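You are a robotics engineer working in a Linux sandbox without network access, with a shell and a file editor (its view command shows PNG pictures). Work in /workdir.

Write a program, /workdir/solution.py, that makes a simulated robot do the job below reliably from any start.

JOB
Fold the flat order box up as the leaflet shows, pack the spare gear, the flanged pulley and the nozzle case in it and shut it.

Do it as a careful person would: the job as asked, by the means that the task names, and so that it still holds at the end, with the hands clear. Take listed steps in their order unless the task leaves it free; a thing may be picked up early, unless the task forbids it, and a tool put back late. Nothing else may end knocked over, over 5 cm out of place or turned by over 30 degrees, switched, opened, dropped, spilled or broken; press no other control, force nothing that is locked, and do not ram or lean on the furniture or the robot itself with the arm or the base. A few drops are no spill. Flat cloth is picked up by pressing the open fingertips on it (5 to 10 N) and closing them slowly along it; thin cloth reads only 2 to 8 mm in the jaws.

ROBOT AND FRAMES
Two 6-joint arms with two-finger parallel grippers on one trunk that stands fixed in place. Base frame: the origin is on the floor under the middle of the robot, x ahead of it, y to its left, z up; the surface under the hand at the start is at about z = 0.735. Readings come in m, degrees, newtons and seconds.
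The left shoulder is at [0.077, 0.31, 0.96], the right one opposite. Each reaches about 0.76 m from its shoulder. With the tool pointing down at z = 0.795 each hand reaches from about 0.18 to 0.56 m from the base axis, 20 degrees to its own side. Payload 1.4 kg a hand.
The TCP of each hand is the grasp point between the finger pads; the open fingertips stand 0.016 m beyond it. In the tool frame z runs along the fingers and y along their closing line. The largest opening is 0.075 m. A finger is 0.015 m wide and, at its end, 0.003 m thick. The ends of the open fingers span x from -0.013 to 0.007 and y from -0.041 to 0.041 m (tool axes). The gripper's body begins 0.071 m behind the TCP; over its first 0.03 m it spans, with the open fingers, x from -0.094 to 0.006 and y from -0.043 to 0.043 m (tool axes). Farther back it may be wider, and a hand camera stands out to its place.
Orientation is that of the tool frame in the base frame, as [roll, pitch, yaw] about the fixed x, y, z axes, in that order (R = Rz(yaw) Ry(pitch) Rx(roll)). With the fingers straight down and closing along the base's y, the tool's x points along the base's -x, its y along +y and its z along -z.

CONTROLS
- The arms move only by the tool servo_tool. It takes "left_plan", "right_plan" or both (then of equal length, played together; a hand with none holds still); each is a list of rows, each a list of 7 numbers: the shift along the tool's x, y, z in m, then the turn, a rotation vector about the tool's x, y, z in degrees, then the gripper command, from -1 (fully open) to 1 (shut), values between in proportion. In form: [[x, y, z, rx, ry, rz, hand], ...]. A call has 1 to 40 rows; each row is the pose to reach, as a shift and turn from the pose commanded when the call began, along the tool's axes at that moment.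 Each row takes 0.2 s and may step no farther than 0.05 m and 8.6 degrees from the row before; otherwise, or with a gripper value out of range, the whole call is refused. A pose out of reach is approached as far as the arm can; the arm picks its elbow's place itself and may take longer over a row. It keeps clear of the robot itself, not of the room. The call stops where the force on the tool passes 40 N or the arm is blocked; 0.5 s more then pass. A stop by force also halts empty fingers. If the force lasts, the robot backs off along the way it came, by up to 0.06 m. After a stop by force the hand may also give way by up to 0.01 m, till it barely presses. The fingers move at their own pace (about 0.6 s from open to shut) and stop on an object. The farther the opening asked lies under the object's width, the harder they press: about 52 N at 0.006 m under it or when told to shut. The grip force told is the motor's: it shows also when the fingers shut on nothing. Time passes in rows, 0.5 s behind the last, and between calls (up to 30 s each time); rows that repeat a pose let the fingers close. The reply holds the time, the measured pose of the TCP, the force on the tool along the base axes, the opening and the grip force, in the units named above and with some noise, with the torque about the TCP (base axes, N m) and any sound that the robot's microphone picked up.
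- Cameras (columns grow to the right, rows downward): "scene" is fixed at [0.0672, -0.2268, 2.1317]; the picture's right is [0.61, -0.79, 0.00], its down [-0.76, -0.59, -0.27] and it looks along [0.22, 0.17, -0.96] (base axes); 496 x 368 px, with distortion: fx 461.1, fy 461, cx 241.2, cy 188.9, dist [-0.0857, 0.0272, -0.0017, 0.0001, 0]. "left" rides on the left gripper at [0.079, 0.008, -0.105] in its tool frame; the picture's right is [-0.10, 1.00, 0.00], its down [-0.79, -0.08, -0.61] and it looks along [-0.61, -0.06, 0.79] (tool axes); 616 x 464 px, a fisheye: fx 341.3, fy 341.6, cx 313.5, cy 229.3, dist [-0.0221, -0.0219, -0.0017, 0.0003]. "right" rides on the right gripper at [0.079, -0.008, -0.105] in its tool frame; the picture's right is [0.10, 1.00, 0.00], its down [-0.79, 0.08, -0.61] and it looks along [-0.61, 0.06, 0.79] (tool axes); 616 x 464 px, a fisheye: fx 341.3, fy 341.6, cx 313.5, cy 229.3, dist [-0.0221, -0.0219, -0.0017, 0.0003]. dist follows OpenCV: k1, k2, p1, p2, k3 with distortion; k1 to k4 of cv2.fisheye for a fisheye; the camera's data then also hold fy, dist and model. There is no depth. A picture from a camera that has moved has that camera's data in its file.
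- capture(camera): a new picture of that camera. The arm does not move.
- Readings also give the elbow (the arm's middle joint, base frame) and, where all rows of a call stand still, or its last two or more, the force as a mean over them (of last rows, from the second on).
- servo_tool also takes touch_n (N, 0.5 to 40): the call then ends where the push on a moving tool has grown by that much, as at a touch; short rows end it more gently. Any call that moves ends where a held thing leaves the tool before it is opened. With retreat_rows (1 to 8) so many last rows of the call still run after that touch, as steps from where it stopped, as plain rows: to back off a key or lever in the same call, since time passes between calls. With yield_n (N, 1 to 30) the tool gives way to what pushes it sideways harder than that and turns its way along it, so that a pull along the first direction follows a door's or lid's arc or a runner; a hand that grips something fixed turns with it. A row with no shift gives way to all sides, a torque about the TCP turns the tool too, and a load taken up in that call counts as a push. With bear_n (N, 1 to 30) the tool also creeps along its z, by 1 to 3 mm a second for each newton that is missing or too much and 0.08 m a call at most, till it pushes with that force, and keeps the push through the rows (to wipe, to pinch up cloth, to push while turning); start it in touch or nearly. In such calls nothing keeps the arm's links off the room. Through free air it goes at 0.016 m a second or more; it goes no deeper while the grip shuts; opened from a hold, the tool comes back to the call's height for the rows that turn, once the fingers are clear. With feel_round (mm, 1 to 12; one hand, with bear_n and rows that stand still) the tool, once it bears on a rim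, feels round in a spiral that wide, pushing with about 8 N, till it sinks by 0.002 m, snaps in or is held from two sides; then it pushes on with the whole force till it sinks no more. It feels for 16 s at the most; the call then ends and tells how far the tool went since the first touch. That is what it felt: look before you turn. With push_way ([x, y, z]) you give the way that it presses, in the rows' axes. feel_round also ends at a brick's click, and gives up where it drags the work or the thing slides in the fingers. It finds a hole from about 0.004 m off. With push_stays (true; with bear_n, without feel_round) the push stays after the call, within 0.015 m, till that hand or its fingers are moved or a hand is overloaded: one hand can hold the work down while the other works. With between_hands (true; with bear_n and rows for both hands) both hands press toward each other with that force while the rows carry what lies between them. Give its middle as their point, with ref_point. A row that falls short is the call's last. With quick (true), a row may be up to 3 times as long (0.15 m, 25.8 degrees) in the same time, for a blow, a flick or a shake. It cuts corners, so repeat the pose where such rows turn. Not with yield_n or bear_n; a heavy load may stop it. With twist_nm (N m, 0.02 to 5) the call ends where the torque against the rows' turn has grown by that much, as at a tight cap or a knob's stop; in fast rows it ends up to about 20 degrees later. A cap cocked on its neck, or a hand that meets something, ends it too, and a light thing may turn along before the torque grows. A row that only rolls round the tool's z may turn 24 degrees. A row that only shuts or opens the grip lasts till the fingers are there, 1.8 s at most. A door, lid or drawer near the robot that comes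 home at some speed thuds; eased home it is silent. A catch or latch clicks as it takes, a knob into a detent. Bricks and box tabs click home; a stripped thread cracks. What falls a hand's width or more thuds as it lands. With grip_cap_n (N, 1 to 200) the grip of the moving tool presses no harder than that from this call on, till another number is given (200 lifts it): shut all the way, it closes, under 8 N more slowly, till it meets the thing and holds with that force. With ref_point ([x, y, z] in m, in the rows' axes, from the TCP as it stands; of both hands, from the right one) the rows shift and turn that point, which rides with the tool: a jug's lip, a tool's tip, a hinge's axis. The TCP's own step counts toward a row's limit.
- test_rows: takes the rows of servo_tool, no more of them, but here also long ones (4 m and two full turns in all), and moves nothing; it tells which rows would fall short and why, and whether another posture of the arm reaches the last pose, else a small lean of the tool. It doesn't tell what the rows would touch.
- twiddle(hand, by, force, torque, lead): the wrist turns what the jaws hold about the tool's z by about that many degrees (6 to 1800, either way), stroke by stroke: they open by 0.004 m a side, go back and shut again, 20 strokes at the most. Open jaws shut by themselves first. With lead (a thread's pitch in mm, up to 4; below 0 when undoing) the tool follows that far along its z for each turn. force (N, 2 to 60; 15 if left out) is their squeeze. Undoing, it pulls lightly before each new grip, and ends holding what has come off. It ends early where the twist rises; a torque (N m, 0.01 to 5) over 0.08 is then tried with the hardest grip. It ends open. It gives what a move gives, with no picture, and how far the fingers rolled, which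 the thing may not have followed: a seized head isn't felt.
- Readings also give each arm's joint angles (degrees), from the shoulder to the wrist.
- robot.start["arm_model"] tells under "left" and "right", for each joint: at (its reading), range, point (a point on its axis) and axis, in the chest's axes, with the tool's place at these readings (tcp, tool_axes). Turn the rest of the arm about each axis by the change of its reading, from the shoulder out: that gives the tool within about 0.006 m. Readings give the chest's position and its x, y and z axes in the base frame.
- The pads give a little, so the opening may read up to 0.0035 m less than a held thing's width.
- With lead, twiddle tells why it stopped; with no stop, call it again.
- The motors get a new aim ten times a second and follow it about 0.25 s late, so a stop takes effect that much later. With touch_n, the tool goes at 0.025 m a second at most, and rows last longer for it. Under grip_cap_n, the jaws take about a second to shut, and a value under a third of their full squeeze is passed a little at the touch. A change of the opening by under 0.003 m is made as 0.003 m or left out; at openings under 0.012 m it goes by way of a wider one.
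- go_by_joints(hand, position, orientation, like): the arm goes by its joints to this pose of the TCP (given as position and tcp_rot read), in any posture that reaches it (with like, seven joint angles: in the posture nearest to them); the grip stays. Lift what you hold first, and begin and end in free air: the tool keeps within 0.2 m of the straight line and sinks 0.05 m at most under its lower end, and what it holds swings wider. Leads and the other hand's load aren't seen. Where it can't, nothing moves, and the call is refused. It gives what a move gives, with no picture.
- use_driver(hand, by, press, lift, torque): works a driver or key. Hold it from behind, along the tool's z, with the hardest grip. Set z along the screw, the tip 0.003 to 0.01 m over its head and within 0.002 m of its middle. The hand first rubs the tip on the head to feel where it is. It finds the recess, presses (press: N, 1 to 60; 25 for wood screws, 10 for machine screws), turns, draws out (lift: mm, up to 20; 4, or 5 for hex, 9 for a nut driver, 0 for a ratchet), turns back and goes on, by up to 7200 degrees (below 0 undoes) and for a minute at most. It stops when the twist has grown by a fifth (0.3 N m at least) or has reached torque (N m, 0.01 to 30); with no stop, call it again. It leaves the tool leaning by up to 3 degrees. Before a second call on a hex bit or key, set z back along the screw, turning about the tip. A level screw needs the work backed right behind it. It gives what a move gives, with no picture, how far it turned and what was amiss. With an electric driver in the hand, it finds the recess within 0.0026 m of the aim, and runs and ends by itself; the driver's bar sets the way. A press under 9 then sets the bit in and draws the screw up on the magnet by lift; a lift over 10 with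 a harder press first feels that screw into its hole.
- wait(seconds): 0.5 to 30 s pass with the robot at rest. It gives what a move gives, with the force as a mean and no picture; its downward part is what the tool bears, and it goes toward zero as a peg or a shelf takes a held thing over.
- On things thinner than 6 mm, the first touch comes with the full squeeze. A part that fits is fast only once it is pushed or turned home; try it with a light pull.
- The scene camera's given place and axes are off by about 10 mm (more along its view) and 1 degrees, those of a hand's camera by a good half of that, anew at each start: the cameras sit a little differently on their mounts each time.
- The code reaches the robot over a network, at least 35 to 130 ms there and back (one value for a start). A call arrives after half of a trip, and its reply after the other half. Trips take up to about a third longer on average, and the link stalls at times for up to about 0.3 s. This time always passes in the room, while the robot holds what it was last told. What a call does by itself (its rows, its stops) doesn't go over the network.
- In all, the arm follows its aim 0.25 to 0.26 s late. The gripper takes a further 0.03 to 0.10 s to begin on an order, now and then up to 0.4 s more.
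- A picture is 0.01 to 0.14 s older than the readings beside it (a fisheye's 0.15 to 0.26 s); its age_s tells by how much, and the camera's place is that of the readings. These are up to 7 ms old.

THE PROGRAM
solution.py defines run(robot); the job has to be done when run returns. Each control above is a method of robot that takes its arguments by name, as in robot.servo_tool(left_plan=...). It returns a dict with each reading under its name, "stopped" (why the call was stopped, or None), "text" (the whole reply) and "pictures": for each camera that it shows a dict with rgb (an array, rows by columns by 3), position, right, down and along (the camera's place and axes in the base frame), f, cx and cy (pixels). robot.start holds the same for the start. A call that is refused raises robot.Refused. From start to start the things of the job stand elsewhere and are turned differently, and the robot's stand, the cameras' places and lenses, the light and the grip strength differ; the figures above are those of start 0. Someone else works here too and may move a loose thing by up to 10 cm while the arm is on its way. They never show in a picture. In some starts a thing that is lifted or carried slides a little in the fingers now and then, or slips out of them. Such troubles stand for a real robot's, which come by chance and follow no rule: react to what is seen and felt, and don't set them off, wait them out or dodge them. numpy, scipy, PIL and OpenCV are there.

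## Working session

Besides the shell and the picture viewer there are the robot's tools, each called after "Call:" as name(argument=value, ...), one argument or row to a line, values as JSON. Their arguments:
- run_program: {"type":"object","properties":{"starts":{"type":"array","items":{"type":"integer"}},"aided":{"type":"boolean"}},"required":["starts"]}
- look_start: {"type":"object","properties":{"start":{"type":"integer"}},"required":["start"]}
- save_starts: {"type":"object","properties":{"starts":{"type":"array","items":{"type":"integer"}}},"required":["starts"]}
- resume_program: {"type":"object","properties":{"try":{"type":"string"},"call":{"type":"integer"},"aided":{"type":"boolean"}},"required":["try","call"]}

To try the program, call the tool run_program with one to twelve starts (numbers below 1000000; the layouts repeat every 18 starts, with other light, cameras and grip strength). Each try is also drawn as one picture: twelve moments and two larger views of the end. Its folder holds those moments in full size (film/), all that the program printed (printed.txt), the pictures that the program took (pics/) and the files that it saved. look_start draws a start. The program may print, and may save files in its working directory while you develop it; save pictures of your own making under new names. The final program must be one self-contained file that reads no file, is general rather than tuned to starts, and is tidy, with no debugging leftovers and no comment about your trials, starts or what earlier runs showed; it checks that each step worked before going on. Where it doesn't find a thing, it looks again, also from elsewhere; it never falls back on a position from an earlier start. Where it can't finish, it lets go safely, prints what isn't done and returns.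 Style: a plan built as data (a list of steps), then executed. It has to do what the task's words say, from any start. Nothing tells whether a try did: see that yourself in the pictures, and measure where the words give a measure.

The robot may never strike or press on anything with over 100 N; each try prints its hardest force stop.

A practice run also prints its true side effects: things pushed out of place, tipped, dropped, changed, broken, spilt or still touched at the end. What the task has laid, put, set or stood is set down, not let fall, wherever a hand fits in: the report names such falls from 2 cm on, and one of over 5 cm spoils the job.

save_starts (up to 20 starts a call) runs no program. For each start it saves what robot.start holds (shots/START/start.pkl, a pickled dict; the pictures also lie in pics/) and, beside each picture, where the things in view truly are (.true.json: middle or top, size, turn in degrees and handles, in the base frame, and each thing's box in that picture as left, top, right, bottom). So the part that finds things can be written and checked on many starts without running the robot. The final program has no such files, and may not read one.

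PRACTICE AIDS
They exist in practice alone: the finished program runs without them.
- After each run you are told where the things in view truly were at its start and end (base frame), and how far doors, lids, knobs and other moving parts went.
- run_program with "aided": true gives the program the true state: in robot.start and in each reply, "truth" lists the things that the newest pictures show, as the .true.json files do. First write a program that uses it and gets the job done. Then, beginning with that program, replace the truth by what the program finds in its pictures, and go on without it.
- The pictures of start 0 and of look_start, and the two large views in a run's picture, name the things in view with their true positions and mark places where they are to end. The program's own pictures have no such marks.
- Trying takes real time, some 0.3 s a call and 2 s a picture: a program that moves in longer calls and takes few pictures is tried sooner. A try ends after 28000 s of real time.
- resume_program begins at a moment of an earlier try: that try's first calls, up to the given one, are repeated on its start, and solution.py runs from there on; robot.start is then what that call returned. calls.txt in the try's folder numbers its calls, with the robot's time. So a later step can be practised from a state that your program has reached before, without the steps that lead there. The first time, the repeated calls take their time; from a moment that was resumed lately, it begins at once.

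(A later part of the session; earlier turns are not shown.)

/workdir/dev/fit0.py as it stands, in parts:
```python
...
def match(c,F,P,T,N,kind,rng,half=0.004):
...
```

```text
truly, parts that move: flat order box right front ear turns from 90 (shut) to 0 (open) degrees: -0 at the start, -46.6 to 157.2 on the way, 89.6 at the end; flat order box wall top turns from 90 (shut) to 0 (open) degrees: -0 at the start, -0.2 to 98.4 on the way, 92 at the end; flat order box front wall turns from 90 (shut) to 0 (open) degrees: -0 at the start, -6 to 90.5 on the way, 89.4 at the end; flat order box right side turns from 90 (shut) to 0 (open) degrees: 0 at the start, 0 to 154.3 on the way, 89.7 at the end; flat order box inner wall turns from 90 (shut) to 0 (open) degrees: 0 at the start, -1.3 to 110.9 on the way, 87.2 at the end; flat order box right back ear turns from 90 (shut) to 0 (open) degrees: 0 at the start, -47 to 158.6 on the way, 89.4 at the end; flat order box left front ear turns from 90 (shut) to 0 (open) degrees: -0 at the start, -34.8 to 151.4 on the way, 89.6 at the end; flat order box back wall turns from 90 (shut) to 0 (open) degrees: -0 at the start, -0.2 to 90.4 on the way, 87.6 at the end

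start 67: the program ran to its end; ended at 1025 s after 454 calls; force stops 0; side effects: none; picture: runs/118_start67/film.png
truly, at the start (base frame, m): flat order box middle [0.487, -0.176, 0.736], turned -174.0 degrees; spare gear middle [0.397, 0.159, 0.754], turned -102.0 degrees; flat order box inside top [0.487, -0.178, 0.738], turned -174.0 degrees; flanged pulley middle [0.478, 0.142, 0.754], turned -102.0 degrees; nozzle case middle [0.559, 0.125, 0.754], turned -98.0 degrees; flat order box right side middle [0.372, -0.188, 0.736], turned to 0.0 degrees (shut 90.0, open 0.0); flat order box right front ear middle [0.362, -0.086, 0.736], turned to -0.0 degrees (shut 90.0, open 0.0); flat order box right back ear middle [0.382, -0.288, 0.736], turned to 0.0 degrees (shut 90.0, open 0.0); flat order box front wall middle [0.477, -0.076, 0.736], turned to -0.0 degrees (shut 90.0, open 0.0); flat order box wall top middle [0.474, -0.049, 0.736], turned to -0.0 degrees (shut 90.0, open 0.0); flat order box inner wall middle [0.471, -0.022, 0.736], turned to 0.0 degrees (shut 90.0, open 0.0); flat order box back wall middle [0.497, -0.277, 0.736], turned to -0.0 degrees (shut 90.0, open 0.0); flat order box right lid wing middle [0.402, -0.385, 0.736], turned to 0.0 degrees (shut 90.0, open 0.0); flat order box left side middle [0.602, -0.165, 0.736], turned to 0.0 degrees (shut 90.0, open 0.0); flat order box left front ear middle [0.592, -0.063, 0.736], turned to -0.0 degrees (shut 90.0, open 0.0); flat order box lid middle [0.507, -0.372, 0.736], turned to 0.0 degrees (shut 90.0, open 0.0)
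truly, at the end (base frame, m): flat order box inside top [0.405, -0.107, 0.738], turned 175.0 degrees; order board middle [0.473, 0.143, 0.74], turned -102.0 degrees; flat order box right back ear middle [0.335, -0.173, 0.761], turned to 89.5 degrees (shut 90.0, open 0.0); flat order box wall top middle [0.412, -0.032, 0.785], turned to 88.8 degrees (shut 90.0, open 0.0); flat order box back wall middle [0.399, -0.183, 0.761], turned to 87.5 degrees (shut 90.0, open 0.0); flat order box front wall middle [0.412, -0.029, 0.761], turned to 89.4 degrees (shut 90.0, open 0.0); flat order box inner wall middle [0.411, -0.036, 0.761], turned to 90.3 degrees (shut 90.0, open 0.0); flat order box lid flap middle [0.411, -0.04, 0.76], turned to 85.2 degrees (shut 90.0, open 0.0); flat order box right lid wing middle [0.319, -0.103, 0.764], turned to 92.8 degrees (shut 90.0, open 0.0); flat order box lid middle [0.405, -0.112, 0.782], turned to 94.5 degrees (shut 90.0, open 0.0); flat order box right side middle [0.314, -0.098, 0.761], turned to 89.6 degrees (shut 90.0, open 0.0)
truly, parts that move: flat order box right side turns from 90 (shut) to 0 (open) degrees: 0 at the start, 0 to 152.7 on the way, 89.6 at the end; flat order box right front ear turns from 90 (shut) to 0 (open) degrees: -0 at the start, -41.4 to 156.5 on the way, 89.6 at the end; flat order box right back ear turns from 90 (shut) to 0 (open) degrees: 0 at the start, -41.8 to 159.6 on the way, 89.5 at the end; flat order box front wall turns from 90 (shut) to 0 (open) degrees: -0 at the start, -6.3 to 90.6 on the way, 89.4 at the end; flat order box wall top turns from 90 (shut) to 0 (open) degrees: -0 at the start, -0.2 to 98.4 on the way, 88.8 at the end; flat order box inner wall turns from 90 (shut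) to 0 (open) degrees: 0 at the start, -0.2 to 110.8 on the way, 90.3 at the end; flat order box back wall turns from 90 (shut) to 0 (open) degrees: -0 at the start, -0.9 to 90.5 on the way, 87.5 at the end; flat order box right lid wing turns from 90 (shut) to 0 (open) degrees: 0 at the start, 0 to 172 on the way, 92.8 at the end

start 68: the program ran to its end; ended at 1056 s after 463 calls; force stops 0; side effects: none; picture: runs/118_start68/film.png
truly, at the start (base frame, m): flat order box middle [0.471, -0.171, 0.736], turned 150.0 degrees; spare gear middle [0.445, 0.203, 0.754], turned -112.0 degrees; flat order box inside top [0.47, -0.172, 0.738], turned 150.0 degrees; flanged pulley middle [0.522, 0.172, 0.754], turned -112.0 degrees; nozzle case middle [0.599, 0.14, 0.754], turned -108.0 degrees; flat order box right back ear middle [0.321, -0.199, 0.736], turned to 0.0 degrees (shut 90.0, open 0.0); flat order box right side middle [0.371, -0.112, 0.736], turned to 0.0 degrees (shut 90.0, open 0.0); flat order box right lid wing middle [0.28, -0.29, 0.736], turned to 0.0 degrees (shut 90.0, open 0.0); flat order box right front ear middle [0.423, -0.024, 0.736], turned to -0.0 degrees (shut 90.0, open 0.0); flat order box back wall middle [0.421, -0.258, 0.736], turned to -0.0 degrees (shut 90.0, open 0.0); flat order box lid middle [0.372, -0.34, 0.736], turned to 0.0 degrees (shut 90.0, open 0.0); flat order box front wall middle [0.522, -0.084, 0.736], turned to -0.0 degrees (shut 90.0, open 0.0); flat order box wall top middle [0.536, -0.06, 0.736], turned to -0.0 degrees (shut 90.0, open 0.0); flat order box inner wall middle [0.549, -0.037, 0.736], turned to 0.0 degrees (shut 90.0, open 0.0); flat order box left back ear middle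 [0.521, -0.315, 0.736], turned to 0.0 degrees (shut 90.0, open 0.0); flat order box lid flap middle [0.327, -0.419, 0.736], turned to 0.0 degrees (shut 90.0, open 0.0)
truly, at the end (base frame, m): flat order box middle [0.404, -0.097, 0.736], turned 174.0 degrees; flat order box inside top [0.404, -0.099, 0.738], turned 174.0 degrees; order board middle [0.517, 0.173, 0.74], turned -112.0 degrees; flat order box wall top middle [0.412, -0.024, 0.784], turned to 91.6 degrees (shut 90.0, open 0.0); flat order box right back ear middle [0.332, -0.163, 0.761], turned to 89.6 degrees (shut 90.0, open 0.0); flat order box front wall middle [0.412, -0.021, 0.761], turned to 89.4 degrees (shut 90.0, open 0.0); flat order box inner wall middle [0.411, -0.028, 0.761], turned to 87.5 degrees (shut 90.0, open 0.0); flat order box back wall middle [0.395, -0.174, 0.761], turned to 87.8 degrees (shut 90.0, open 0.0); flat order box lid flap middle [0.411, -0.032, 0.758], turned to 84.9 degrees (shut 90.0, open 0.0); flat order box right side middle [0.313, -0.087, 0.761], turned to 89.7 degrees (shut 90.0, open 0.0); flat order box lid middle [0.403, -0.104, 0.781], turned to 94.8 degrees (shut 90.0, open 0.0); flat order box right lid wing middle [0.318, -0.092, 0.763], turned to 94.4 degrees (shut 90.0, open 0.0); flat order box left lid wing middle [0.488, -0.111, 0.763], turned to 94.7 degrees (shut 90.0, open 0.0)
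truly, parts that move: flat order box right back ear turns from 90 (shut) to 0 (open) degrees: 0 at the start, -23.1 to 159.4 on the way, 89.6 at the end; flat order box right side turns from 90 (shut) to 0 (open) degrees: 0 at the start, 0 to 147.4 on the way, 89.7 at the end; flat order box right lid wing turns from 90 (shut) to 0 (open) degrees: 0 at the start, 0 to 172 on the way, 94.4 at the end; flat order box right front ear turns from 90 (shut) to 0 (open) degrees: -0 at the start, -22.9 to 157.1 on the way, 89.6 at the end; flat order box back wall turns from 90 (shut) to 0 (open) degrees: -0 at the start, -0.9 to 90.5 on the way, 87.8 at the end; flat order box lid turns from 90 (shut) to 0 (open) degrees: 0 at the start, -0.3 to 94.8 on the way, 94.8 at the end; flat order box front wall turns from 90 (shut) to 0 (open) degrees: -0 at the start, -3.4 to 90.7 on the way, 89.4 at the end; flat order box wall top turns from 90 (shut) to 0 (open) degrees: -0 at the start, -0.2 to 98.4 on the way, 91.6 at the end

start 69: the program ran to its end; ended at 1037 s after 463 calls; force stops 0; side effects: none; picture: runs/118_start69/film.png
truly, at the start (base frame, m): flat order box middle [0.471, -0.177, 0.736], turned 166.0 degrees; spare gear middle [0.408, 0.197, 0.754], turned -119.0 degrees; flat order box inside top [0.47, -0.179, 0.738], turned 166.0 degrees; flanged pulley middle [0.48, 0.157, 0.754], turned -119.0 degrees; nozzle case middle [0.553, 0.116, 0.754], turned -115.0 degrees; flat order box right side middle [0.359, -0.149, 0.736], turned to 0.0 degrees (shut 90.0, open 0.0); flat order box right front ear middle [0.384, -0.05, 0.736], turned to -0.0 degrees (shut 90.0, open 0.0); flat order box right back ear middle [0.334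, -0.246, 0.736], turned to 0.0 degrees (shut 90.0, open 0.0); order board middle [0.476, 0.159, 0.74], turned -119.0 degrees; flat order box front wall middle [0.496, -0.08, 0.736], turned to -0.0 degrees (shut 90.0, open 0.0); flat order box back wall middle [0.446, -0.275, 0.736], turned to -0.0 degrees (shut 90.0, open 0.0); flat order box wall top middle [0.503, -0.053, 0.736], turned to -0.0 degrees (shut 90.0, open 0.0); flat order box right lid wing middle [0.319, -0.344, 0.736], turned to 0.0 degrees (shut 90.0, open 0.0); flat order box inner wall middle [0.509, -0.027, 0.736], turned to 0.0 degrees (shut 90.0, open 0.0); flat order box lid middle [0.422, -0.368, 0.736], turned to 0.0 degrees (shut 90.0, open 0.0); flat order box left side middle [0.583, -0.206, 0.736], turned to 0.0 degrees (shut 90.0, open 0.0)
truly, at the end (base frame, m): flat order box middle [0.399, -0.104, 0.736], turned 174.0 degrees; flat order box inside top [0.399, -0.105, 0.738], turned 174.0 degrees; order board middle [0.476, 0.159, 0.74], turned -119.0 degrees; flat order box right back ear middle [0.327, -0.17, 0.761], turned to 89.5 degrees (shut 90.0, open 0.0); flat order box wall top middle [0.407, -0.031, 0.785], turned to 89.4 degrees (shut 90.0, open 0.0); flat order box back wall middle [0.391, -0.181, 0.761], turned to 87.5 degrees (shut 90.0, open 0.0); flat order box front wall middle [0.407, -0.027, 0.761], turned to 89.4 degrees (shut 90.0, open 0.0); flat order box inner wall middle [0.406, -0.034, 0.761], turned to 89.7 degrees (shut 90.0, open 0.0); flat order box lid flap middle [0.406, -0.039, 0.759], turned to 84.8 degrees (shut 90.0, open 0.0); flat order box lid middle [0.398, -0.111, 0.781], turned to 94.8 degrees (shut 90.0, open 0.0); flat order box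 right lid wing middle [0.313, -0.099, 0.763], turned to 94.1 degrees (shut 90.0, open 0.0); flat order box right side middle [0.308, -0.094, 0.761], turned to 89.6 degrees (shut 90.0, open 0.0); flat order box left side middle [0.49, -0.113, 0.761], turned to 89.6 degrees (shut 90.0, open 0.0)
truly, parts that move: flat order box right side turns from 90 (shut) to 0 (open) degrees: 0 at the start, 0 to 154 on the way, 89.6 at the end; flat order box right front ear turns from 90 (shut) to 0 (open) degrees: -0 at the start, -45.9 to 156.9 on the way, 89.6 at the end; flat order box right back ear turns from 90 (shut) to 0 (open) degrees: 0 at the start, -46.2 to 159.4 on the way, 89.5 at the end; flat order box front wall turns from 90 (shut) to 0 (open) degrees: -0 at the start, -6.4 to 90.5 on the way, 89.4 at the end; flat order box back wall turns from 90 (shut) to 0 (open) degrees: -0 at the start, -0.9 to 90.5 on the way, 87.5 at the end; flat order box wall top turns from 90 (shut) to 0 (open) degrees: -0 at the start, -0.2 to 98.2 on the way, 89.4 at the end; flat order box right lid wing turns from 90 (shut) to 0 (open) degrees: 0 at the start, -0.1 to 172 on the way, 94.1 at the end; flat order box inner wall turns from 90 (shut) to 0 (open) degrees: 0 at the start, -0.7 to 111.3 on the way, 89.7 at the end

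start 70: the program ran to its end; ended at 1032 s after 459 calls; force stops 0; side effects: none; picture: runs/118_start70/film.png
truly, at the start (base frame, m): flat order box middle [0.483, -0.194, 0.736], turned 169.0 degrees; spare gear middle [0.419, 0.177, 0.754], turned -96.0 degrees; flat order box inside top [0.482, -0.196, 0.738], turned 169.0 degrees; flanged pulley middle [0.501, 0.168, 0.754], turned -96.0 degrees; nozzle case middle [0.584, 0.159, 0.754], turned -92.0 degrees; flat order box right side middle [0.369, -0.173, 0.736], turned to 0.0 degrees (shut 90.0, open 0.0); flat order box right back ear middle [0.351, -0.271, 0.736], turned to 0.0 degrees (shut 90.0, open 0.0); flat order box right front ear middle [0.388, -0.072, 0.736], turned to -0.0 degrees (shut 90.0, open 0.0); flat order box right lid wing middle [0.342, -0.37, 0.736], turned to 0.0 degrees (shut 90.0, open 0.0); flat order box back wall middle [0.464, -0.293, 0.736], turned to -0.0 degrees (shut 90.0, open 0.0); flat order box front wall middle [0.501, -0.095, 0.736], turned to -0.0 degrees (shut 90.0, open 0.0); flat order box wall top middle [0.506, -0.068, 0.736], turned to -0.0 degrees (shut 90.0, open 0.0); flat order box inner wall middle [0.511, -0.042, 0.736], turned to 0.0 degrees (shut 90.0, open 0.0); flat order box lid middle [0.446, -0.387, 0.736], turned to 0.0 degrees (shut 90.0, open 0.0); flat order box left side middle [0.596, -0.215, 0.736], turned to 0.0 degrees (shut 90.0, open 0.0); order board middle [0.496, 0.169, 0.74], turned -96.0 degrees
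truly, at the end (base frame, m): flat order box inside top [0.4, -0.094, 0.738], turned 173.0 degrees; order board middle [0.497, 0.169, 0.74], turned -96.0 degrees; flat order box wall top middle [0.409, -0.02, 0.785], turned to 89.7 degrees (shut 90.0, open 0.0); flat order box front wall middle [0.41, -0.016, 0.761], turned to 89.4 degrees (shut 90.0, open 0.0); flat order box inner wall middle [0.409, -0.023, 0.761], turned to 89.4 degrees (shut 90.0, open 0.0); flat order box right back ear middle [0.327, -0.158, 0.761], turned to 89.4 degrees (shut 90.0, open 0.0); flat order box lid flap middle [0.408, -0.028, 0.759], turned to 85.3 degrees (shut 90.0, open 0.0); flat order box back wall middle [0.391, -0.169, 0.761], turned to 87.8 degrees (shut 90.0, open 0.0); flat order box right side middle [0.309, -0.082, 0.761], turned to 89.6 degrees (shut 90.0, open 0.0); flat order box right lid wing middle [0.314, -0.087, 0.763], turned to 92.4 degrees (shut 90.0, open 0.0); flat order box lid middle [0.4, -0.099, 0.782], turned to 94.4 degrees (shut 90.0, open 0.0); flat order box left side middle [0.491, -0.103, 0.761], turned to 89.6 degrees (shut 90.0, open 0.0); flat order box left lid wing middle [0.485, -0.107, 0.763], turned to 93.6 degrees (shut 90.0, open 0.0)
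truly, parts that move: flat order box right side turns from 90 (shut) to 0 (open) degrees: 0 at the start, 0 to 153.2 on the way, 89.6 at the end; flat order box right back ear turns from 90 (shut) to 0 (open) degrees: 0 at the start, -43.2 to 159.4 on the way, 89.4 at the end; flat order box right front ear turns from 90 (shut) to 0 (open) degrees: -0 at the start, -42.8 to 156.5 on the way, 89.6 at the end; flat order box right lid wing turns from 90 (shut) to 0 (open) degrees: 0 at the start, 0 to 172 on the way, 92.4 at the end; flat order box back wall turns from 90 (shut) to 0 (open) degrees: -0 at the start, -0.8 to 90.5 on the way, 87.8 at the end; flat order box front wall turns from 90 (shut) to 0 (open) degrees: -0 at the start, -6.3 to 90.5 on the way, 89.4 at the end; flat order box wall top turns from 90 (shut) to 0 (open) degrees: -0 at the start, -0.2 to 98.4 on the way, 89.7 at the end; flat order box inner wall turns from 90 (shut) to 0 (open) degrees: 0 at the start, -0.7 to 110.8 on the way, 89.4 at the end

start 71: the program ran to its end; ended at 1059 s after 475 calls; force stops 0; side effects: none; picture: runs/118_start71/film.png
truly, at the start (base frame, m): flat order box middle [0.455, -0.176, 0.736], turned 153.0 degrees; spare gear middle [0.396, 0.193, 0.754], turned -107.0 degrees; flat order box inside top [0.454, -0.178, 0.738], turned 153.0 degrees; flanged pulley middle [0.476, 0.169, 0.754], turned -107.0 degrees; nozzle case middle [0.555, 0.145, 0.754], turned -103.0 degrees; flat order box right back ear middle [0.307, -0.214, 0.736], turned to 0.0 degrees (shut 90.0, open 0.0); flat order box right side middle [0.352, -0.125, 0.736], turned to 0.0 degrees (shut 90.0, open 0.0); flat order box right lid wing middle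 [0.272, -0.308, 0.736], turned to 0.0 degrees (shut 90.0, open 0.0); flat order box back wall middle [0.41, -0.267, 0.736], turned to -0.0 degrees (shut 90.0, open 0.0); flat order box right front ear middle [0.398, -0.033, 0.736], turned to -0.0 degrees (shut 90.0, open 0.0); flat order box lid middle [0.367, -0.352, 0.736], turned to 0.0 degrees (shut 90.0, open 0.0); flat order box front wall middle [0.5, -0.086, 0.736], turned to -0.0 degrees (shut 90.0, open 0.0); flat order box wall top middle [0.512, -0.062, 0.736], turned to -0.0 degrees (shut 90.0, open 0.0); flat order box inner wall middle [0.524, -0.038, 0.736], turned to 0.0 degrees (shut 90.0, open 0.0); flat order box left back ear middle [0.514, -0.318, 0.736], turned to 0.0 degrees (shut 90.0, open 0.0); flat order box left side middle [0.559, -0.228, 0.736], turned to 0.0 degrees (shut 90.0, open 0.0)
truly, at the end (base frame, m): flat order box inside top [0.412, -0.108, 0.738], turned 174.0 degrees; order board middle [0.471, 0.17, 0.74], turned -107.0 degrees; flat order box right back ear middle [0.34, -0.172, 0.761], turned to 89.5 degrees (shut 90.0, open 0.0); flat order box back wall middle [0.404, -0.183, 0.761], turned to 87.5 degrees (shut 90.0, open 0.0); flat order box wall top middle [0.42, -0.033, 0.785], turned to 89.1 degrees (shut 90.0, open 0.0); flat order box front wall middle [0.42, -0.03, 0.761], turned to 89.4 degrees (shut 90.0, open 0.0); flat order box inner wall middle [0.42, -0.037, 0.761], turned to 90.1 degrees (shut 90.0, open 0.0); flat order box lid flap middle [0.419, -0.041, 0.759], turned to 84.8 degrees (shut 90.0, open 0.0); flat order box lid middle [0.411, -0.113, 0.781], turned to 94.8 degrees (shut 90.0, open 0.0); flat order box right lid wing middle [0.325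, -0.101, 0.763], turned to 89.7 degrees (shut 90.0, open 0.0); flat order box right side middle [0.321, -0.096, 0.761], turned to 89.6 degrees (shut 90.0, open 0.0); flat order box left side middle [0.503, -0.116, 0.761], turned to 89.6 degrees (shut 90.0, open 0.0)
truly, parts that move: flat order box right back ear turns from 90 (shut) to 0 (open) degrees: 0 at the start, -18 to 158.7 on the way, 89.5 at the end; flat order box right side turns from 90 (shut) to 0 (open) degrees: 0 at the start, 0 to 145.5 on the way, 89.6 at the end; flat order box right lid wing turns from 90 (shut) to 0 (open) degrees: 0 at the start, 0 to 163.7 on the way, 89.7 at the end; flat order box back wall turns from 90 (shut) to 0 (open) degrees: -0 at the start, -0.9 to 90.5 on the way, 87.5 at the end; flat order box right front ear turns from 90 (shut) to 0 (open) degrees: -0 at the start, -17.8 to 156.9 on the way, 89.6 at the end; flat order box lid turns from 90 (shut) to 0 (open) degrees: 0 at the start, -0.3 to 94.8 on the way, 94.8 at the end; flat order box front wall turns from 90 (shut) to 0 (open) degrees: -0 at the start, -7.6 to 91.3 on the way, 89.4 at the end; flat order box wall top turns from 90 (shut) to 0 (open) degrees: -0 at the start, -0.2 to 99 on the way, 89.1 at the end

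start 72: the program ran to its end; ended at 1056 s after 460 calls; force stops 0; side effects: none; picture: runs/118_start72/film.png
truly, at the start (base frame, m): flat order box middle [0.456, -0.183, 0.736], turned 148.0 degrees; spare gear middle [0.43, 0.135, 0.754], turned -77.0 degrees; flat order box inside top [0.455, -0.185, 0.738], turned 148.0 degrees; flanged pulley middle [0.511, 0.154, 0.754], turned -77.0 degrees; nozzle case middle [0.591, 0.173, 0.754], turned -73.0 degrees; flat order box right back ear middle [0.304, -0.206, 0.736], turned to 0.0 degrees (shut 90.0, open 0.0); flat order box right side middle [0.358, -0.121, 0.736], turned to 0.0 degrees (shut 90.0, open 0.0); flat order box right lid wing middle [0.26, -0.295, 0.736], turned to 0.0 degrees (shut 90.0, open 0.0); flat order box back wall middle [0.402, -0.269, 0.736], turned to -0.0 degrees (shut 90.0, open 0.0); flat order box right front ear middle [0.413, -0.035, 0.736], turned to -0.0 degrees (shut 90.0, open 0.0); flat order box lid middle [0.35, -0.349, 0.736], turned to -0.0 degrees (shut 90.0, open 0.0); flat order box front wall middle [0.51, -0.098, 0.736], turned to -0.0 degrees (shut 90.0, open 0.0); flat order box wall top middle [0.524, -0.075, 0.736], turned to -0.0 degrees (shut 90.0, open 0.0); order board middle [0.506, 0.152, 0.74], turned -77.0 degrees; flat order box inner wall middle [0.539, -0.053, 0.736], turned to 0.0 degrees (shut 90.0, open 0.0); flat order box left back ear middle [0.499, -0.33, 0.736], turned to 0.0 degrees (shut 90.0, open 0.0)
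truly, at the end (base frame, m): flat order box middle [0.405, -0.104, 0.736], turned 172.0 degrees; flat order box inside top [0.404, -0.105, 0.738], turned 172.0 degrees; order board middle [0.506, 0.152, 0.74], turned -77.0 degrees; flat order box right back ear middle [0.33, -0.167, 0.761], turned to 89.4 degrees (shut 90.0, open 0.0); flat order box wall top middle [0.415, -0.031, 0.785], turned to 90.3 degrees (shut 90.0, open 0.0); flat order box back wall middle [0.394, -0.181, 0.761], turned to 87.5 degrees (shut 90.0, open 0.0); flat order box front wall middle [0.415, -0.028, 0.761], turned to 89.4 degrees (shut 90.0, open 0.0); flat order box inner wall middle [0.414, -0.035, 0.761], turned to 88.8 degrees (shut 90.0, open 0.0); flat order box lid flap middle [0.414, -0.039, 0.76], turned to 85.4 degrees (shut 90.0, open 0.0); flat order box lid middle [0.404, -0.111, 0.782], turned to 94.3 degrees (shut 90.0, open 0.0); flat order box right lid wing middle [0.319, -0.096, 0.764], turned to 93.9 degrees (shut 90.0, open 0.0); flat order box right side middle [0.314, -0.091, 0.761], turned to 89.6 degrees (shut 90.0, open 0.0); flat order box left lid wing middle [0.489, -0.12, 0.764], turned to 93.3 degrees (shut 90.0, open 0.0); flat order box left side middle [0.495, -0.116, 0.761], turned to 89.6 degrees (shut 90.0, open 0.0)
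truly, parts that move: flat order box right back ear turns from 90 (shut) to 0 (open) degrees: 0 at the start, -46.2 to 158.9 on the way, 89.4 at the end; flat order box right side turns from 90 (shut) to 0 (open) degrees: 0 at the start, 0 to 154.1 on the way, 89.6 at the end; flat order box right lid wing turns from 90 (shut) to 0 (open) degrees: 0 at the start, -0.3 to 172 on the way, 93.9 at the end; flat order box back wall turns from 90 (shut) to 0 (open) degrees: -0 at the start, -0.7 to 90.5 on the way, 87.5 at the end; flat order box right front ear turns from 90 (shut) to 0 (open) degrees: -0 at the start, -45.9 to 157.1 on the way, 89.6 at the end; flat order box lid turns from 90 (shut) to 0 (open) degrees: -0 at the start, -0.4 to 94.4 on the way, 94.3 at the end; flat order box front wall turns from 90 (shut) to 0 (open) degrees: -0 at the start, -3.9 to 90.5 on the way, 89.4 at the end; flat order box wall top turns from 90 (shut) to 0 (open) degrees: -0 at the start, -0.2 to 98.2 on the way, 90.3 at the end

start 73: the program ran to its end; ended at 1022 s after 456 calls; force stops 0; side effects: none; picture: runs/118_start73/film.png
truly, at the start (base frame, m): flat order box middle [0.484, -0.169, 0.736], turned 158.0 degrees; spare gear middle [0.429, 0.148, 0.754], turned -92.0 degrees; flat order box inside top [0.484, -0.171, 0.738], turned 158.0 degrees; flanged pulley middle [0.512, 0.145, 0.754], turned -92.0 degrees; nozzle case middle [0.595, 0.142, 0.754], turned -88.0 degrees; flat order box right back ear middle [0.34, -0.219, 0.736], turned to 0.0 degrees (shut 90.0, open 0.0); flat order box right side middle [0.377, -0.126, 0.736], turned to 0.0 degrees (shut 90.0, open 0.0); flat order box right lid wing middle [0.312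, -0.315, 0.736], turned to 0.0 degrees (shut 90.0, open 0.0); flat order box right front ear middle [0.416, -0.031, 0.736], turned to -0.0 degrees (shut 90.0, open 0.0); flat order box back wall middle [0.447, -0.263, 0.736], turned to -0.0 degrees (shut 90.0, open 0.0); flat order box lid middle [0.411, -0.351, 0.736], turned to 0.0 degrees (shut 90.0, open 0.0); flat order box front wall middle [0.522, -0.076, 0.736], turned to -0.0 degrees (shut 90.0, open 0.0); flat order box wall top middle [0.532, -0.05, 0.736], turned to -0.0 degrees (shut 90.0, open 0.0); flat order box inner wall middle [0.542, -0.025, 0.736], turned to 0.0 degrees (shut 90.0, open 0.0); flat order box lid flap middle [0.377, -0.436, 0.736], turned to 0.0 degrees (shut 90.0, open 0.0); flat order box left back ear middle [0.554, -0.305, 0.736], turned to 0.0 degrees (shut 90.0, open 0.0)
truly, at the end (base frame, m): flat order box inside top [0.402, -0.098, 0.738], turned 174.0 degrees; order board middle [0.507, 0.145, 0.74], turned -92.0 degrees; flat order box wall top middle [0.41, -0.023, 0.785], turned to 90.1 degrees (shut 90.0, open 0.0); flat order box right back ear middle [0.33, -0.162, 0.761], turned to 89.4 degrees (shut 90.0, open 0.0); flat order box front wall middle [0.41, -0.02, 0.761], turned to 89.4 degrees (shut 90.0, open 0.0); flat order box back wall middle [0.394, -0.173, 0.761], turned to 87.5 degrees (shut 90.0, open 0.0); flat order box inner wall middle [0.409, -0.027, 0.761], turned to 89.1 degrees (shut 90.0, open 0.0); flat order box lid flap middle [0.409, -0.031, 0.76], turned to 85.4 degrees (shut 90.0, open 0.0); flat order box lid middle [0.401, -0.103, 0.782], turned to 94.3 degrees (shut 90.0, open 0.0); flat order box right lid wing middle [0.315, -0.092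, 0.764], turned to 91.0 degrees (shut 90.0, open 0.0); flat order box right side middle [0.311, -0.087, 0.761], turned to 89.6 degrees (shut 90.0, open 0.0); flat order box left lid wing middle [0.488, -0.109, 0.764], turned to 91.8 degrees (shut 90.0, open 0.0)
truly, parts that move: flat order box right back ear turns from 90 (shut) to 0 (open) degrees: 0 at the start, -41.6 to 159.3 on the way, 89.4 at the end; flat order box right side turns from 90 (shut) to 0 (open) degrees: 0 at the start, 0 to 152.6 on the way, 89.6 at the end; flat order box right lid wing turns from 90 (shut) to 0 (open) degrees: 0 at the start, 0 to 168 on the way, 91 at the end; flat order box right front ear turns from 90 (shut) to 0 (open) degrees: -0 at the start, -41.2 to 156.5 on the way, 89.6 at the end; flat order box back wall turns from 90 (shut) to 0 (open) degrees: -0 at the start, -0.8 to 90.5 on the way, 87.5 at the end; flat order box lid turns from 90 (shut) to 0 (open) degrees: 0 at the start, -0.3 to 94.3 on the way, 94.3 at the end; flat order box front wall turns from 90 (shut) to 0 (open) degrees: -0 at the start, -7.4 to 90.6 on the way, 89.4 at the end; flat order box wall top turns from 90 (shut) to 0 (open) degrees: -0 at the start, -0.2 to 98.3 on the way, 90.1 at the end

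start 74: the program ran to its end; ended at 1130 s after 500 calls; force stops 1, the hardest at 40 N; side effects: none; picture: runs/118_start74/film.png
truly, at the start (base frame, m): flat order box middle [0.485, -0.198, 0.736], turned -174.0 degrees; spare gear middle [0.408, 0.135, 0.754], turned -101.0 degrees; flat order box inside top [0.485, -0.2, 0.738], turned -174.0 degrees; flanged pulley middle [0.489, 0.119, 0.754], turned -101.0 degrees; nozzle case middle [0.571, 0.104, 0.754], turned -97.0 degrees; flat order box right side middle [0.37, -0.21, 0.736], turned to 0.0 degrees (shut 90.0, open 0.0); flat order box right front ear middle [0.359, -0.108, 0.736], turned to -0.0 degrees (shut 90.0, open 0.0); flat order box right back ear middle [0.381, -0.31, 0.736], turned to 0.0 degrees (shut 90.0, open 0.0); flat order box front wall middle [0.474, -0.098, 0.736], turned to -0.0 degrees (shut 90.0, open 0.0); flat order box wall top middle [0.471, -0.071, 0.736], turned to -0.0 degrees (shut 90.0, open 0.0); flat order box back wall middle [0.496, -0.298, 0.736], turned to -0.0 degrees (shut 90.0, open 0.0); flat order box inner wall middle [0.468, -0.044, 0.736], turned to 0.0 degrees (shut 90.0, open 0.0); flat order box right lid wing middle [0.401, -0.407, 0.736], turned to 0.0 degrees (shut 90.0, open 0.0); flat order box left side middle [0.6, -0.186, 0.736], turned to 0.0 degrees (shut 90.0, open 0.0); flat order box lid middle [0.506, -0.393, 0.736], turned to 0.0 degrees (shut 90.0, open 0.0); flat order box left front ear middle [0.589, -0.084, 0.736], turned to -0.0 degrees (shut 90.0, open 0.0)
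truly, at the end (base frame, m): flat order box inside top [0.404, -0.099, 0.738], turned 174.0 degrees; order board middle [0.484, 0.12, 0.74], turned -101.0 degrees; flat order box wall top middle [0.412, -0.024, 0.785], turned to 90.3 degrees (shut 90.0, open 0.0); flat order box front wall middle [0.412, -0.021, 0.761], turned to 89.4 degrees (shut 90.0, open 0.0); flat order box right back ear middle [0.331, -0.163, 0.761], turned to 89.4 degrees (shut 90.0, open 0.0); flat order box inner wall middle [0.412, -0.028, 0.761], turned to 88.8 degrees (shut 90.0, open 0.0); flat order box lid flap middle [0.411, -0.032, 0.76], turned to 85.1 degrees (shut 90.0, open 0.0); flat order box back wall middle [0.395, -0.174, 0.761], turned to 87.5 degrees (shut 90.0, open 0.0); flat order box right side middle [0.313, -0.087, 0.761], turned to 89.8 degrees (shut 90.0, open 0.0); flat order box right lid wing middle [0.318, -0.092, 0.763], turned to 94.4 degrees (shut 90.0, open 0.0); flat order box lid middle [0.403, -0.104, 0.782], turned to 94.6 degrees (shut 90.0, open 0.0); flat order box left lid wing middle [0.489, -0.111, 0.763], turned to 91.5 degrees (shut 90.0, open 0.0); flat order box left side middle [0.495, -0.107, 0.761], turned to 89.6 degrees (shut 90.0, open 0.0)
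truly, parts that move: flat order box right side turns from 90 (shut) to 0 (open) degrees: 0 at the start, 0 to 153.6 on the way, 89.8 at the end; flat order box right front ear turns from 90 (shut) to 0 (open) degrees: -0 at the start, -44.6 to 157.1 on the way, 89.6 at the end; flat order box right back ear turns from 90 (shut) to 0 (open) degrees: 0 at the start, -45 to 159.4 on the way, 89.4 at the end; flat order box front wall turns from 90 (shut) to 0 (open) degrees: -0 at the start, -5.6 to 90.5 on the way, 89.4 at the end; flat order box wall top turns from 90 (shut) to 0 (open) degrees: -0 at the start, -0.2 to 98.4 on the way, 90.3 at the end; flat order box back wall turns from 90 (shut) to 0 (open) degrees: -0 at the start, -0.9 to 90.5 on the way, 87.5 at the end; flat order box inner wall turns from 90 (shut) to 0 (open) degrees: 0 at the start, -1.3 to 110.7 on the way, 88.8 at the end; flat order box right lid wing turns from 90 (shut) to 0 (open) degrees: 0 at the start, 0 to 172 on the way, 94.4 at the end

start 75: the program ran to its end; ended at 1042 s after 452 calls; force stops 1, the hardest at 40 N; side effects: none; picture: runs/118_start75/film.png
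truly, at the start (base frame, m): flat order box middle [0.489, -0.182, 0.736], turned 177.0 degrees; spare gear middle [0.403, 0.12, 0.754], turned -78.0 degrees; flat order box inside top [0.489, -0.184, 0.738], turned 177.0 degrees; flanged pulley middle [0.484, 0.138, 0.754], turned -78.0 degrees; nozzle case middle [0.565, 0.156, 0.754], turned -74.0 degrees; flat order box right side middle [0.373, -0.176, 0.736], turned to 0.0 degrees (shut 90.0, open 0.0); flat order box right back ear middle [0.368, -0.276, 0.736], turned to 0.0 degrees (shut 90.0, open 0.0); flat order box right front ear middle [0.379, -0.074, 0.736], turned to -0.0 degrees (shut 90.0, open 0.0); flat order box back wall middle [0.483, -0.283, 0.736], turned to -0.0 degrees (shut 90.0, open 0.0); flat order box front wall middle [0.494, -0.082, 0.736], turned to -0.0 degrees (shut 90.0, open 0.0); flat order box right lid wing middle [0.373, -0.376, 0.736], turned to 0.0 degrees (shut 90.0, open 0.0); flat order box wall top middle [0.496, -0.054, 0.736], turned to -0.0 degrees (shut 90.0, open 0.0); flat order box inner wall middle [0.497, -0.028, 0.736], turned to 0.0 degrees (shut 90.0, open 0.0); flat order box lid middle [0.478, -0.378, 0.736], turned to 0.0 degrees (shut 90.0, open 0.0); flat order box left side middle [0.604, -0.189, 0.736], turned to 0.0 degrees (shut 90.0, open 0.0); flat order box left back ear middle [0.599, -0.289, 0.736], turned to 0.0 degrees (shut 90.0, open 0.0)
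truly, at the end (base frame, m): flat order box inside top [0.401, -0.093, 0.738], turned 174.0 degrees; order board middle [0.479, 0.137, 0.74], turned -78.0 degrees; flat order box wall top middle [0.409, -0.018, 0.784], turned to 91.1 degrees (shut 90.0, open 0.0); flat order box right back ear middle [0.329, -0.157, 0.761], turned to 89.4 degrees (shut 90.0, open 0.0); flat order box front wall middle [0.409, -0.015, 0.761], turned to 89.4 degrees (shut 90.0, open 0.0); flat order box back wall middle [0.393, -0.168, 0.761], turned to 87.5 degrees (shut 90.0, open 0.0); flat order box inner wall middle [0.409, -0.022, 0.761], turned to 88.0 degrees (shut 90.0, open 0.0); flat order box lid flap middle [0.408, -0.026, 0.759], turned to 84.9 degrees (shut 90.0, open 0.0); flat order box lid middle [0.4, -0.098, 0.782], turned to 94.8 degrees (shut 90.0, open 0.0); flat order box right lid wing middle [0.315, -0.087, 0.763], turned to 91.3 degrees (shut 90.0, open 0.0); flat order box right side middle [0.31, -0.081, 0.761], turned to 89.6 degrees (shut 90.0, open 0.0); flat order box left lid wing middle [0.486, -0.105, 0.763], turned to 94.0 degrees (shut 90.0, open 0.0); flat order box left side middle [0.492, -0.101, 0.761], turned to 89.6 degrees (shut 90.0, open 0.0)
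truly, parts that move: flat order box right side turns from 90 (shut) to 0 (open) degrees: 0 at the start, 0 to 150.1 on the way, 89.6 at the end; flat order box right back ear turns from 90 (shut) to 0 (open) degrees: 0 at the start, -31.9 to 159 on the way, 89.4 at the end; flat order box right front ear turns from 90 (shut) to 0 (open) degrees: -0 at the start, -31.6 to 157.3 on the way, 89.6 at the end; flat order box back wall turns from 90 (shut) to 0 (open) degrees: -0 at the start, -0.5 to 90.5 on the way, 87.5 at the end; flat order box front wall turns from 90 (shut) to 0 (open) degrees: -0 at the start, -8.4 to 90.5 on the way, 89.4 at the end; flat order box right lid wing turns from 90 (shut) to 0 (open) degrees: 0 at the start, 0 to 172 on the way, 91.3 at the end; flat order box wall top turns from 90 (shut) to 0 (open) degrees: -0 at the start, -0.2 to 98.6 on the way, 91.1 at the end; flat order box inner wall turns from 90 (shut) to 0 (open) degrees: 0 at the start, -0.6 to 111.1 on the way, 88 at the end
```

```bash
cd /workdir; for s in 64 65 66 67 68 69 70 71 72 73 74 75; do echo "$s: $(python3 lg.py 118 $s | grep -o '<[^>]*>\|[?!][lr][0-9]*[^ ]*' | tr '\n' ' ' | cut -c1-420)"; done; for s in 65 66 74 75; do grep -B7 -A1 "stopped" runs/118_start$s/full.txt | cut -c1-140 | head -24; echo; done
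```

```text
64: !l108:rs+10 !l268:i-8 !r293:l+7 <LEFT []> 
65: <RECOVER ['a move was stopped: stopped in row 4 (right hand): the force> !l280:i-11 !r313:b-8l+9 <LEFT []> 
66: <RECOVER ['a move was stopped: stopped in row 1 (right hand): the force> <RECOVER ['a move was stopped: stopped in row 7 (right hand): the force> !r302:l+7 !r317:l+7 !r416:fl-8 !l419:fl-7 <LEFT []> 
67: !l120:rs+9 !l278:i-7 !r307:l+8 !r313:l+8 !r322:l+7 ?l363.77 <LEFT []> 
68: !l277:i-8 !l358:l+7 !l377:l+7 !l382:l+8 !l411:l+8 <LEFT []> 
69: !l126:rs+8 !l285:i-9 !r314:l+7 !r329:l+8 !l379:l+8 !l386:l+9 !l391:l+8 !l398:l+7 !l405:l+8 !l410:l+8 !l417:l+7 <LEFT []> 
70: !l118:rs+9 !l376:l+7 !l381:l+10 !l386:l+10 <LEFT []> 
71: ?r55.76 !l116:rs+7 !l291:t+11i-14 !r321:l+8 !r327:b-7l+8 <LEFT []> 
72: !l99:rs+11 !l255:i-8 !r305:b-8l+10 !l346:rw+7 <RECOVER ['the flanged pulley has moved']> !l380:l+9 !l387:l+9 !l394:l+7 !l408:rw+11 !r411:rw+11 !r417:fl-7 !l420:rw+11 !r423:rw+11 !l428:rw+7 <LEFT []> 
73: !l255:i-7 !r299:l+8 !r305:l+7 <RECOVER ['the flanged pulley has moved']> <LEFT []> 
74: <RECOVER ['a move was stopped: stopped in row 4 (right hand): the force> !r336:l+8 <RECOVER ['the spare gear has moved']> !r392:l+7 !l421:l+8 !l491:b+10l-8 !l493:b+11l-10 <LEFT []> 
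75: <RECOVER ['a move was stopped: stopped in row 8 (right hand): the force> !r300:l+7 <LEFT []> 
   # right 33 0,0,-1
     r -108,-2,21 e 0,2,-1 F -1,0,-4 R -1,1,2 w75 
  r71 n107 .86  |  | E -9,-4,-1 
     r -106,-1,9 e -2,1,-2 F -1,0,-3 R 1,-1,2 w75 
     r -106,1,2 e -1,-1,4 F 0,0,-1 R 1,1,0 w75 
     r -105,2,3 e -3,-2,3 F 0,0,1 R 0,0,0 w75 
     r -107,1,2 e -1,-1,0 F 0,0,-23 R -4,0,20 w74 
   !! stopped in row 4 (right hand): the force on the tool passed its limit at 40 N (the readings are from after the stop); the commanded po
     r -106,1,2 e 0,0,0 F 0,0,0 R 5,0,2 w67 
  RECOVER ['a move was stopped: stopped in row 4 (right hand): the force on the tool passed its limit at 40 N (the readings are from after t
     l 388,-289,186 e 0,0,0 F 0,0,0 R 0,-1,1 w75 

  r38 n134 .88  | @456,-186,210  | E 10,-1,0 
   # right 9 45,0,1
     r 105,-46,30 e 1,1,0 F 0,0,-3 R 0,-1,2 w75 
  r40 n103 .86  |  | E 10,-1,0 
     r 106,-46,6 e 0,1,0 F 0,0,-2 R 0,0,2 w75 
     r 106,-46,6 e 0,1,0 F 0,1,-2 R 1,0,1 w75 
     r 105,-45,5 e 1,0,-3 F 0,1,-23 R 0,1,24 w75 
   !! stopped in row 1 (right hand): the force on the tool passed its limit at 40 N (the readings are from after the stop); the commanded po
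     r 109,-43,3 e 0,0,0 F 0,0,0 R -1,1,1 w67 @454,-187,210 
  RECOVER ['a move was stopped: stopped in row 1 (right hand): the force on the tool passed its limit at 40 N (the readings are from after t
     l -115,-473,185 e 0,0,0 F 0,0,0 R 0,0,0 w75 
--
  r77 n117 .87  |  | E 12,-3,0 
     r -109,0,10 e 1,0,-3 F 0,0,-1 R 0,0,1 w75 
     r -105,3,2 e -3,-3,4 F 0,0,0 R -4,-1,0 w75 
     r -108,1,3 e 0,-1,4 F 0,0,0 R -1,0,-1 w75 
     r -110,0,6 e 2,0,-5 F 0,0,-23 R -6,1,22 w75 
     r -108,-2,7 e 3,2,-5 F 0,0,-22 R 3,-1,21 w68 @434,-183,141 
     r -108,-1,7 e 3,1,-5 F 0,0,-20 R -3,-2,21 w68 
   !! stopped in row 7 (right hand): the force on the tool passed its limit at 40 N (the readings are from after the stop); the commanded po
     r -105,1,10 e 0,0,0 F 0,0,0 R 2,0,0 w63 
  RECOVER ['a move was stopped: stopped in row 7 (right hand): the force on the tool passed its limit at 40 N (the readings are from after t
     l 380,-290,186 e 0,0,0 F 0,0,0 R 1,0,0 w75 
--

  r98 n112 .86  |  | E -3,6,1 
     r -105,-1,9 e 0,1,-2 F 0,0,-1 R -1,-1,1 w75 
     r -105,-1,9 e 0,1,-2 F 0,0,0 R -1,0,1 w75 
     r -103,1,4 e -2,-1,3 F 0,0,-1 R -2,-1,0 w75 
     r -104,1,2 e -1,-1,0 F 0,0,-21 R -5,0,21 w75 
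     r -103,0,2 e 2,0,-1 F 0,0,-18 R 4,-1,19 w69 @448,-194,140 
     r -103,0,2 e 2,0,-1 F 0,0,-18 R 3,0,20 w69 
   !! stopped in row 4 (right hand): the force on the tool passed its limit at 40 N (the readings are from after the stop); the commanded po
     r -103,2,4 e 0,0,0 F 0,0,0 R 2,1,2 w65 @445,-193,141 
  RECOVER ['a move was stopped: stopped in row 4 (right hand): the force on the tool passed its limit at 40 N (the readings are from after t
     l 385,-288,185 e 0,0,0 F 0,0,0 R 1,0,0 w75 

     r -111,1,20 e 3,-1,-3 F 0,0,-4 R 0,0,0 w75 
  r71 n119 .83  |  | E -4,-8,-1 
     r -108,0,9 e 1,0,-2 F 0,0,-2 R -2,0,2 w75 
     r -108,-1,7 e 0,1,0 F 0,0,-1 R 1,1,0 w75 
     r -108,-1,1 e 0,1,1 F 0,0,-21 R -2,0,20 w75 
     r -107,-2,2 e 3,2,0 F 0,0,-18 R 3,0,18 w67 @450,-183,141 
     r -107,-1,2 e 3,1,0 F 0,0,-19 R -1,-1,18 w67 
   !! stopped in row 8 (right hand): the force on the tool passed its limit at 40 N (the readings are from after the stop); the commanded po
     r -105,-1,12 e 0,0,0 F 0,0,0 R -1,0,0 w62 ls=6 
  RECOVER ['a move was stopped: stopped in row 8 (right hand): the force on the tool passed its limit at 40 N (the readings are from after t
     l 391,-287,185 e 0,0,0 F 0,0,0 R 0,1,-1 w75 
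```

```bash
cd /workdir; for s in 72 73 74; do grep -B6 -A9 "has moved" runs/118_start$s/log.txt | cut -c1-120; echo; done
```

```text
22 pack the flanged pulley (call 353, 861s) 
  part pulley None 511,154,746,103,0
  part pulley 504,160,746,172 511,154,746,103,0
  part pulley 504,160,746,167 511,154,746,103,0
  l360 n21 .95  |  | E -4,4,1 l+4 fl-3 rw+6
  part pulley 437,158,746,158 440,157,746,110,0
  RECOVER ['the flanged pulley has moved'] 
  r370 n138 .94 b~28 l~39 |  | E -5,5,1 b-4 l+6 fl-4 rw+6
  r370 n138 .94 b~28 l~39 |  | E -5,4,1 b-4 l+6 fl-4 rw+6
  part pulley 435,161,746,153 440,157,746,110,0
  l375 n74 .86  |  | E -5,4,1 b-4 l+6 fl-4 rw+6
  part pulley 436,161,746,138 440,157,746,110,0
  l380 n133 .83  |  | E -5,4,1 b-5 l+9
  l387 n121 .88 lw~98 |  | E -4,4,1 b-4 l+9 lw+3
  part pulley 438,-130,736,76 441,-130,738,45,0
23 pack the nozzle case (call 387, 924s) 

22 pack the flanged pulley (call 347, 827s) 
  part pulley None 512,145,746,88,0
  part pulley 510,141,746,178 512,145,746,88,0
  part pulley 510,143,746,155 512,145,746,88,0
  l354 n25 .93  |  | E -4,-2,0 
  part pulley 443,175,746,78 435,178,746,86,0
  RECOVER ['the flanged pulley has moved'] 
  r364 n150 .94 b~35 l~32 |  | E -4,-4,0 
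  r364 n147 .94 b~32 l~34 |  | E -4,-3,0 
  part pulley 433,174,746,156 435,178,746,86,0
  l369 n63 .85  |  | E -4,-4,0 
  part pulley 432,177,746,159 435,178,746,86,0
  l374 n172 .84  |  | E -4,-4,0 l+5
  l381 n151 .90  |  | E -3,-1,0 
  part pulley 438,-134,736,105 441,-127,738,20,0
23 pack the nozzle case (call 381, 890s) 

  r374 n186 .95 b~38 l~29 fl~55 | fl=56  | E -4,3,0 
21 pack the spare gear (call 374, 901s) 
  part e gear None 408,135,746,79,0
  part e gear 406,139,746,147 408,135,746,79,0
  l381 n108 .93  | @404,-104,174  | E -4,6,0 
  part e gear 375,130,746,137 379,125,746,78,0
  RECOVER ['the spare gear has moved'] 
  r392 n140 .92 b~33 l~34 |  | E -3,5,1 b-5 l+7
  r392 n140 .91 b~33 l~34 |  | E -3,5,1 b-5 l+6
  part e gear 375,128,746,154 379,125,746,78,0
  l398 n121 .90  |  | E -5,5,0 b-3 l+6
  part e gear 376,129,746,135 379,125,746,78,0
  l403 n161 .86  |  | E -4,5,0 b-4 l+6 rw+4
  l409 n146 .88  |  | E -5,7,1 l+5 rw+5
  part e gear 357,-120,736,68 361,-124,738,13,0
22 pack the flanged pulley (call 409, 973s) 
```

```bash
cd /workdir; cat > /tmp/mv.py <<'EOF'
import glob,re,sys,numpy as np
for d in sorted(glob.glob('/workdir/runs/1[0-9][0-9]_start*')):
    if int(d.split('/')[-1][:3])<int(sys.argv[1]): continue
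    try: L=open(d+'/log.txt').read().split('\n')
    except: continue
    last={}; out=[]
    for l in L:
        m=re.match(r'  part (e gear|pulley|e case) (\S+) ([-\d,]+)',l)
        if m:
            t=np.array(list(map(int,m.group(3).split(',')))); k=m.group(1)
            if k in last and t[2]>740 and np.linalg.norm(t[:2]-last[k][:2])>6: out.append('%s %s->%s'%(k,last[k],t))
            if t[1]<0 and (abs(t[2]-738)>1 or t[4]>2): out.append('%s rests %s'%(k,t))
            last[k]=t
    if out: print(d.split('/')[-1],out)
EOF
python3 /tmp/mv.py 100; grep -l "left the tool" runs/1[01]*/full.txt | wc -l;  grep -h "!!" runs/11[78]*/full.txt | sed 's/[0-9.]\+/N/g' | cut -c1-110 | sort | uniq -c | sort -rn | head
```

```text
107_start46 ['pulley [492 174 746  94   0]->[517 173 746 140   0]', 'pulley [517 173 746 140   0]->[534 170 746 146   0]']
118_start65 ['e gear [398 122 746 103   0]->[428 117 746 100   0]']
118_start72 ['pulley [511 154 746 103   0]->[440 157 746 110   0]']
118_start73 ['pulley [512 145 746  88   0]->[435 178 746  86   0]']
118_start74 ['e gear [408 135 746  79   0]->[379 125 746  78   0]']
22
     18    !! heard: click, click
     13    !! stopped in row N (left hand): the held thing left the tool; the commanded pose is now the measured one
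      5    !! stopped in row N (right hand): the force on the tool passed its limit at N N (the readings are from afte
      2    !! stopped in row N (right hand): the held thing left the tool; the commanded pose is now the measured one
      1    !! the left forearm leant on something, up to N N
```

```bash
cd /workdir; grep -B3 -A2 "leant on" runs/11[78]*/full.txt | cut -c1-150; grep -l "leant on" runs/1[01]*/full.txt; grep -A12 "^21 pack" runs/118_start65/log.txt | cut -c1-100; for f in runs/11[78]*/full.txt; do awk -v f=$f '/^[0-9][0-9] /{s=$1} /left the tool/{printf "%s:%s ", substr(f,15,2), s}' $f; done
```

```text
runs/117_start62/full.txt-  r330 n52 .92  @395,-109,174
runs/117_start62/full.txt-     r -1,140,29 e 1,-5,5 F -1,-1,1 R 0,-1,-1 w0 
runs/117_start62/full.txt-     r -1,136,32 e 1,-1,2 F 0,-1,1 R 0,1,1 w0 
runs/117_start62/full.txt:   !! the left forearm leant on something, up to 4 N
runs/117_start62/full.txt-     l 1,-72,24 e 0,-10,-2 F -1,3,-10 R -1,1,9 w9 
runs/117_start62/full.txt-     r 0,74,54 e 0,-3,3 F 0,-7,-2 R 1,-7,1 w0 
runs/115_start56/full.txt
runs/117_start62/full.txt
21 pack the spare gear (call 351, 835s) 
  part e gear 391,120,746,58 398,122,746,103,0
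  part e gear 394,116,746,136 398,122,746,103,0
  l358 n126 .88  | b=32  | E -9,-5,0 rw+3
  part e gear 421,111,746,157 428,117,746,100,0
  l363 n133 .81  |  | E -9,-5,0 rw+3
  l368 n135 .87  |  | E -7,-4,1 
  part e gear 357,-120,736,67 366,-114,738,35,0
22 pack the flanged pulley (call 368, 870s) 
  part pulley None 480,139,746,103,0
  part pulley 472,137,746,154 480,139,746,103,0
  part pulley 472,137,746,153 480,139,746,103,0
  l375 n91 .93  |  | E -8,-3,1 
60:12 61:12 61:12 62:03 62:12 63:12 66:12 66:12 66:17 67:12 69:12 71:12 72:12 72:12 73:12 
```

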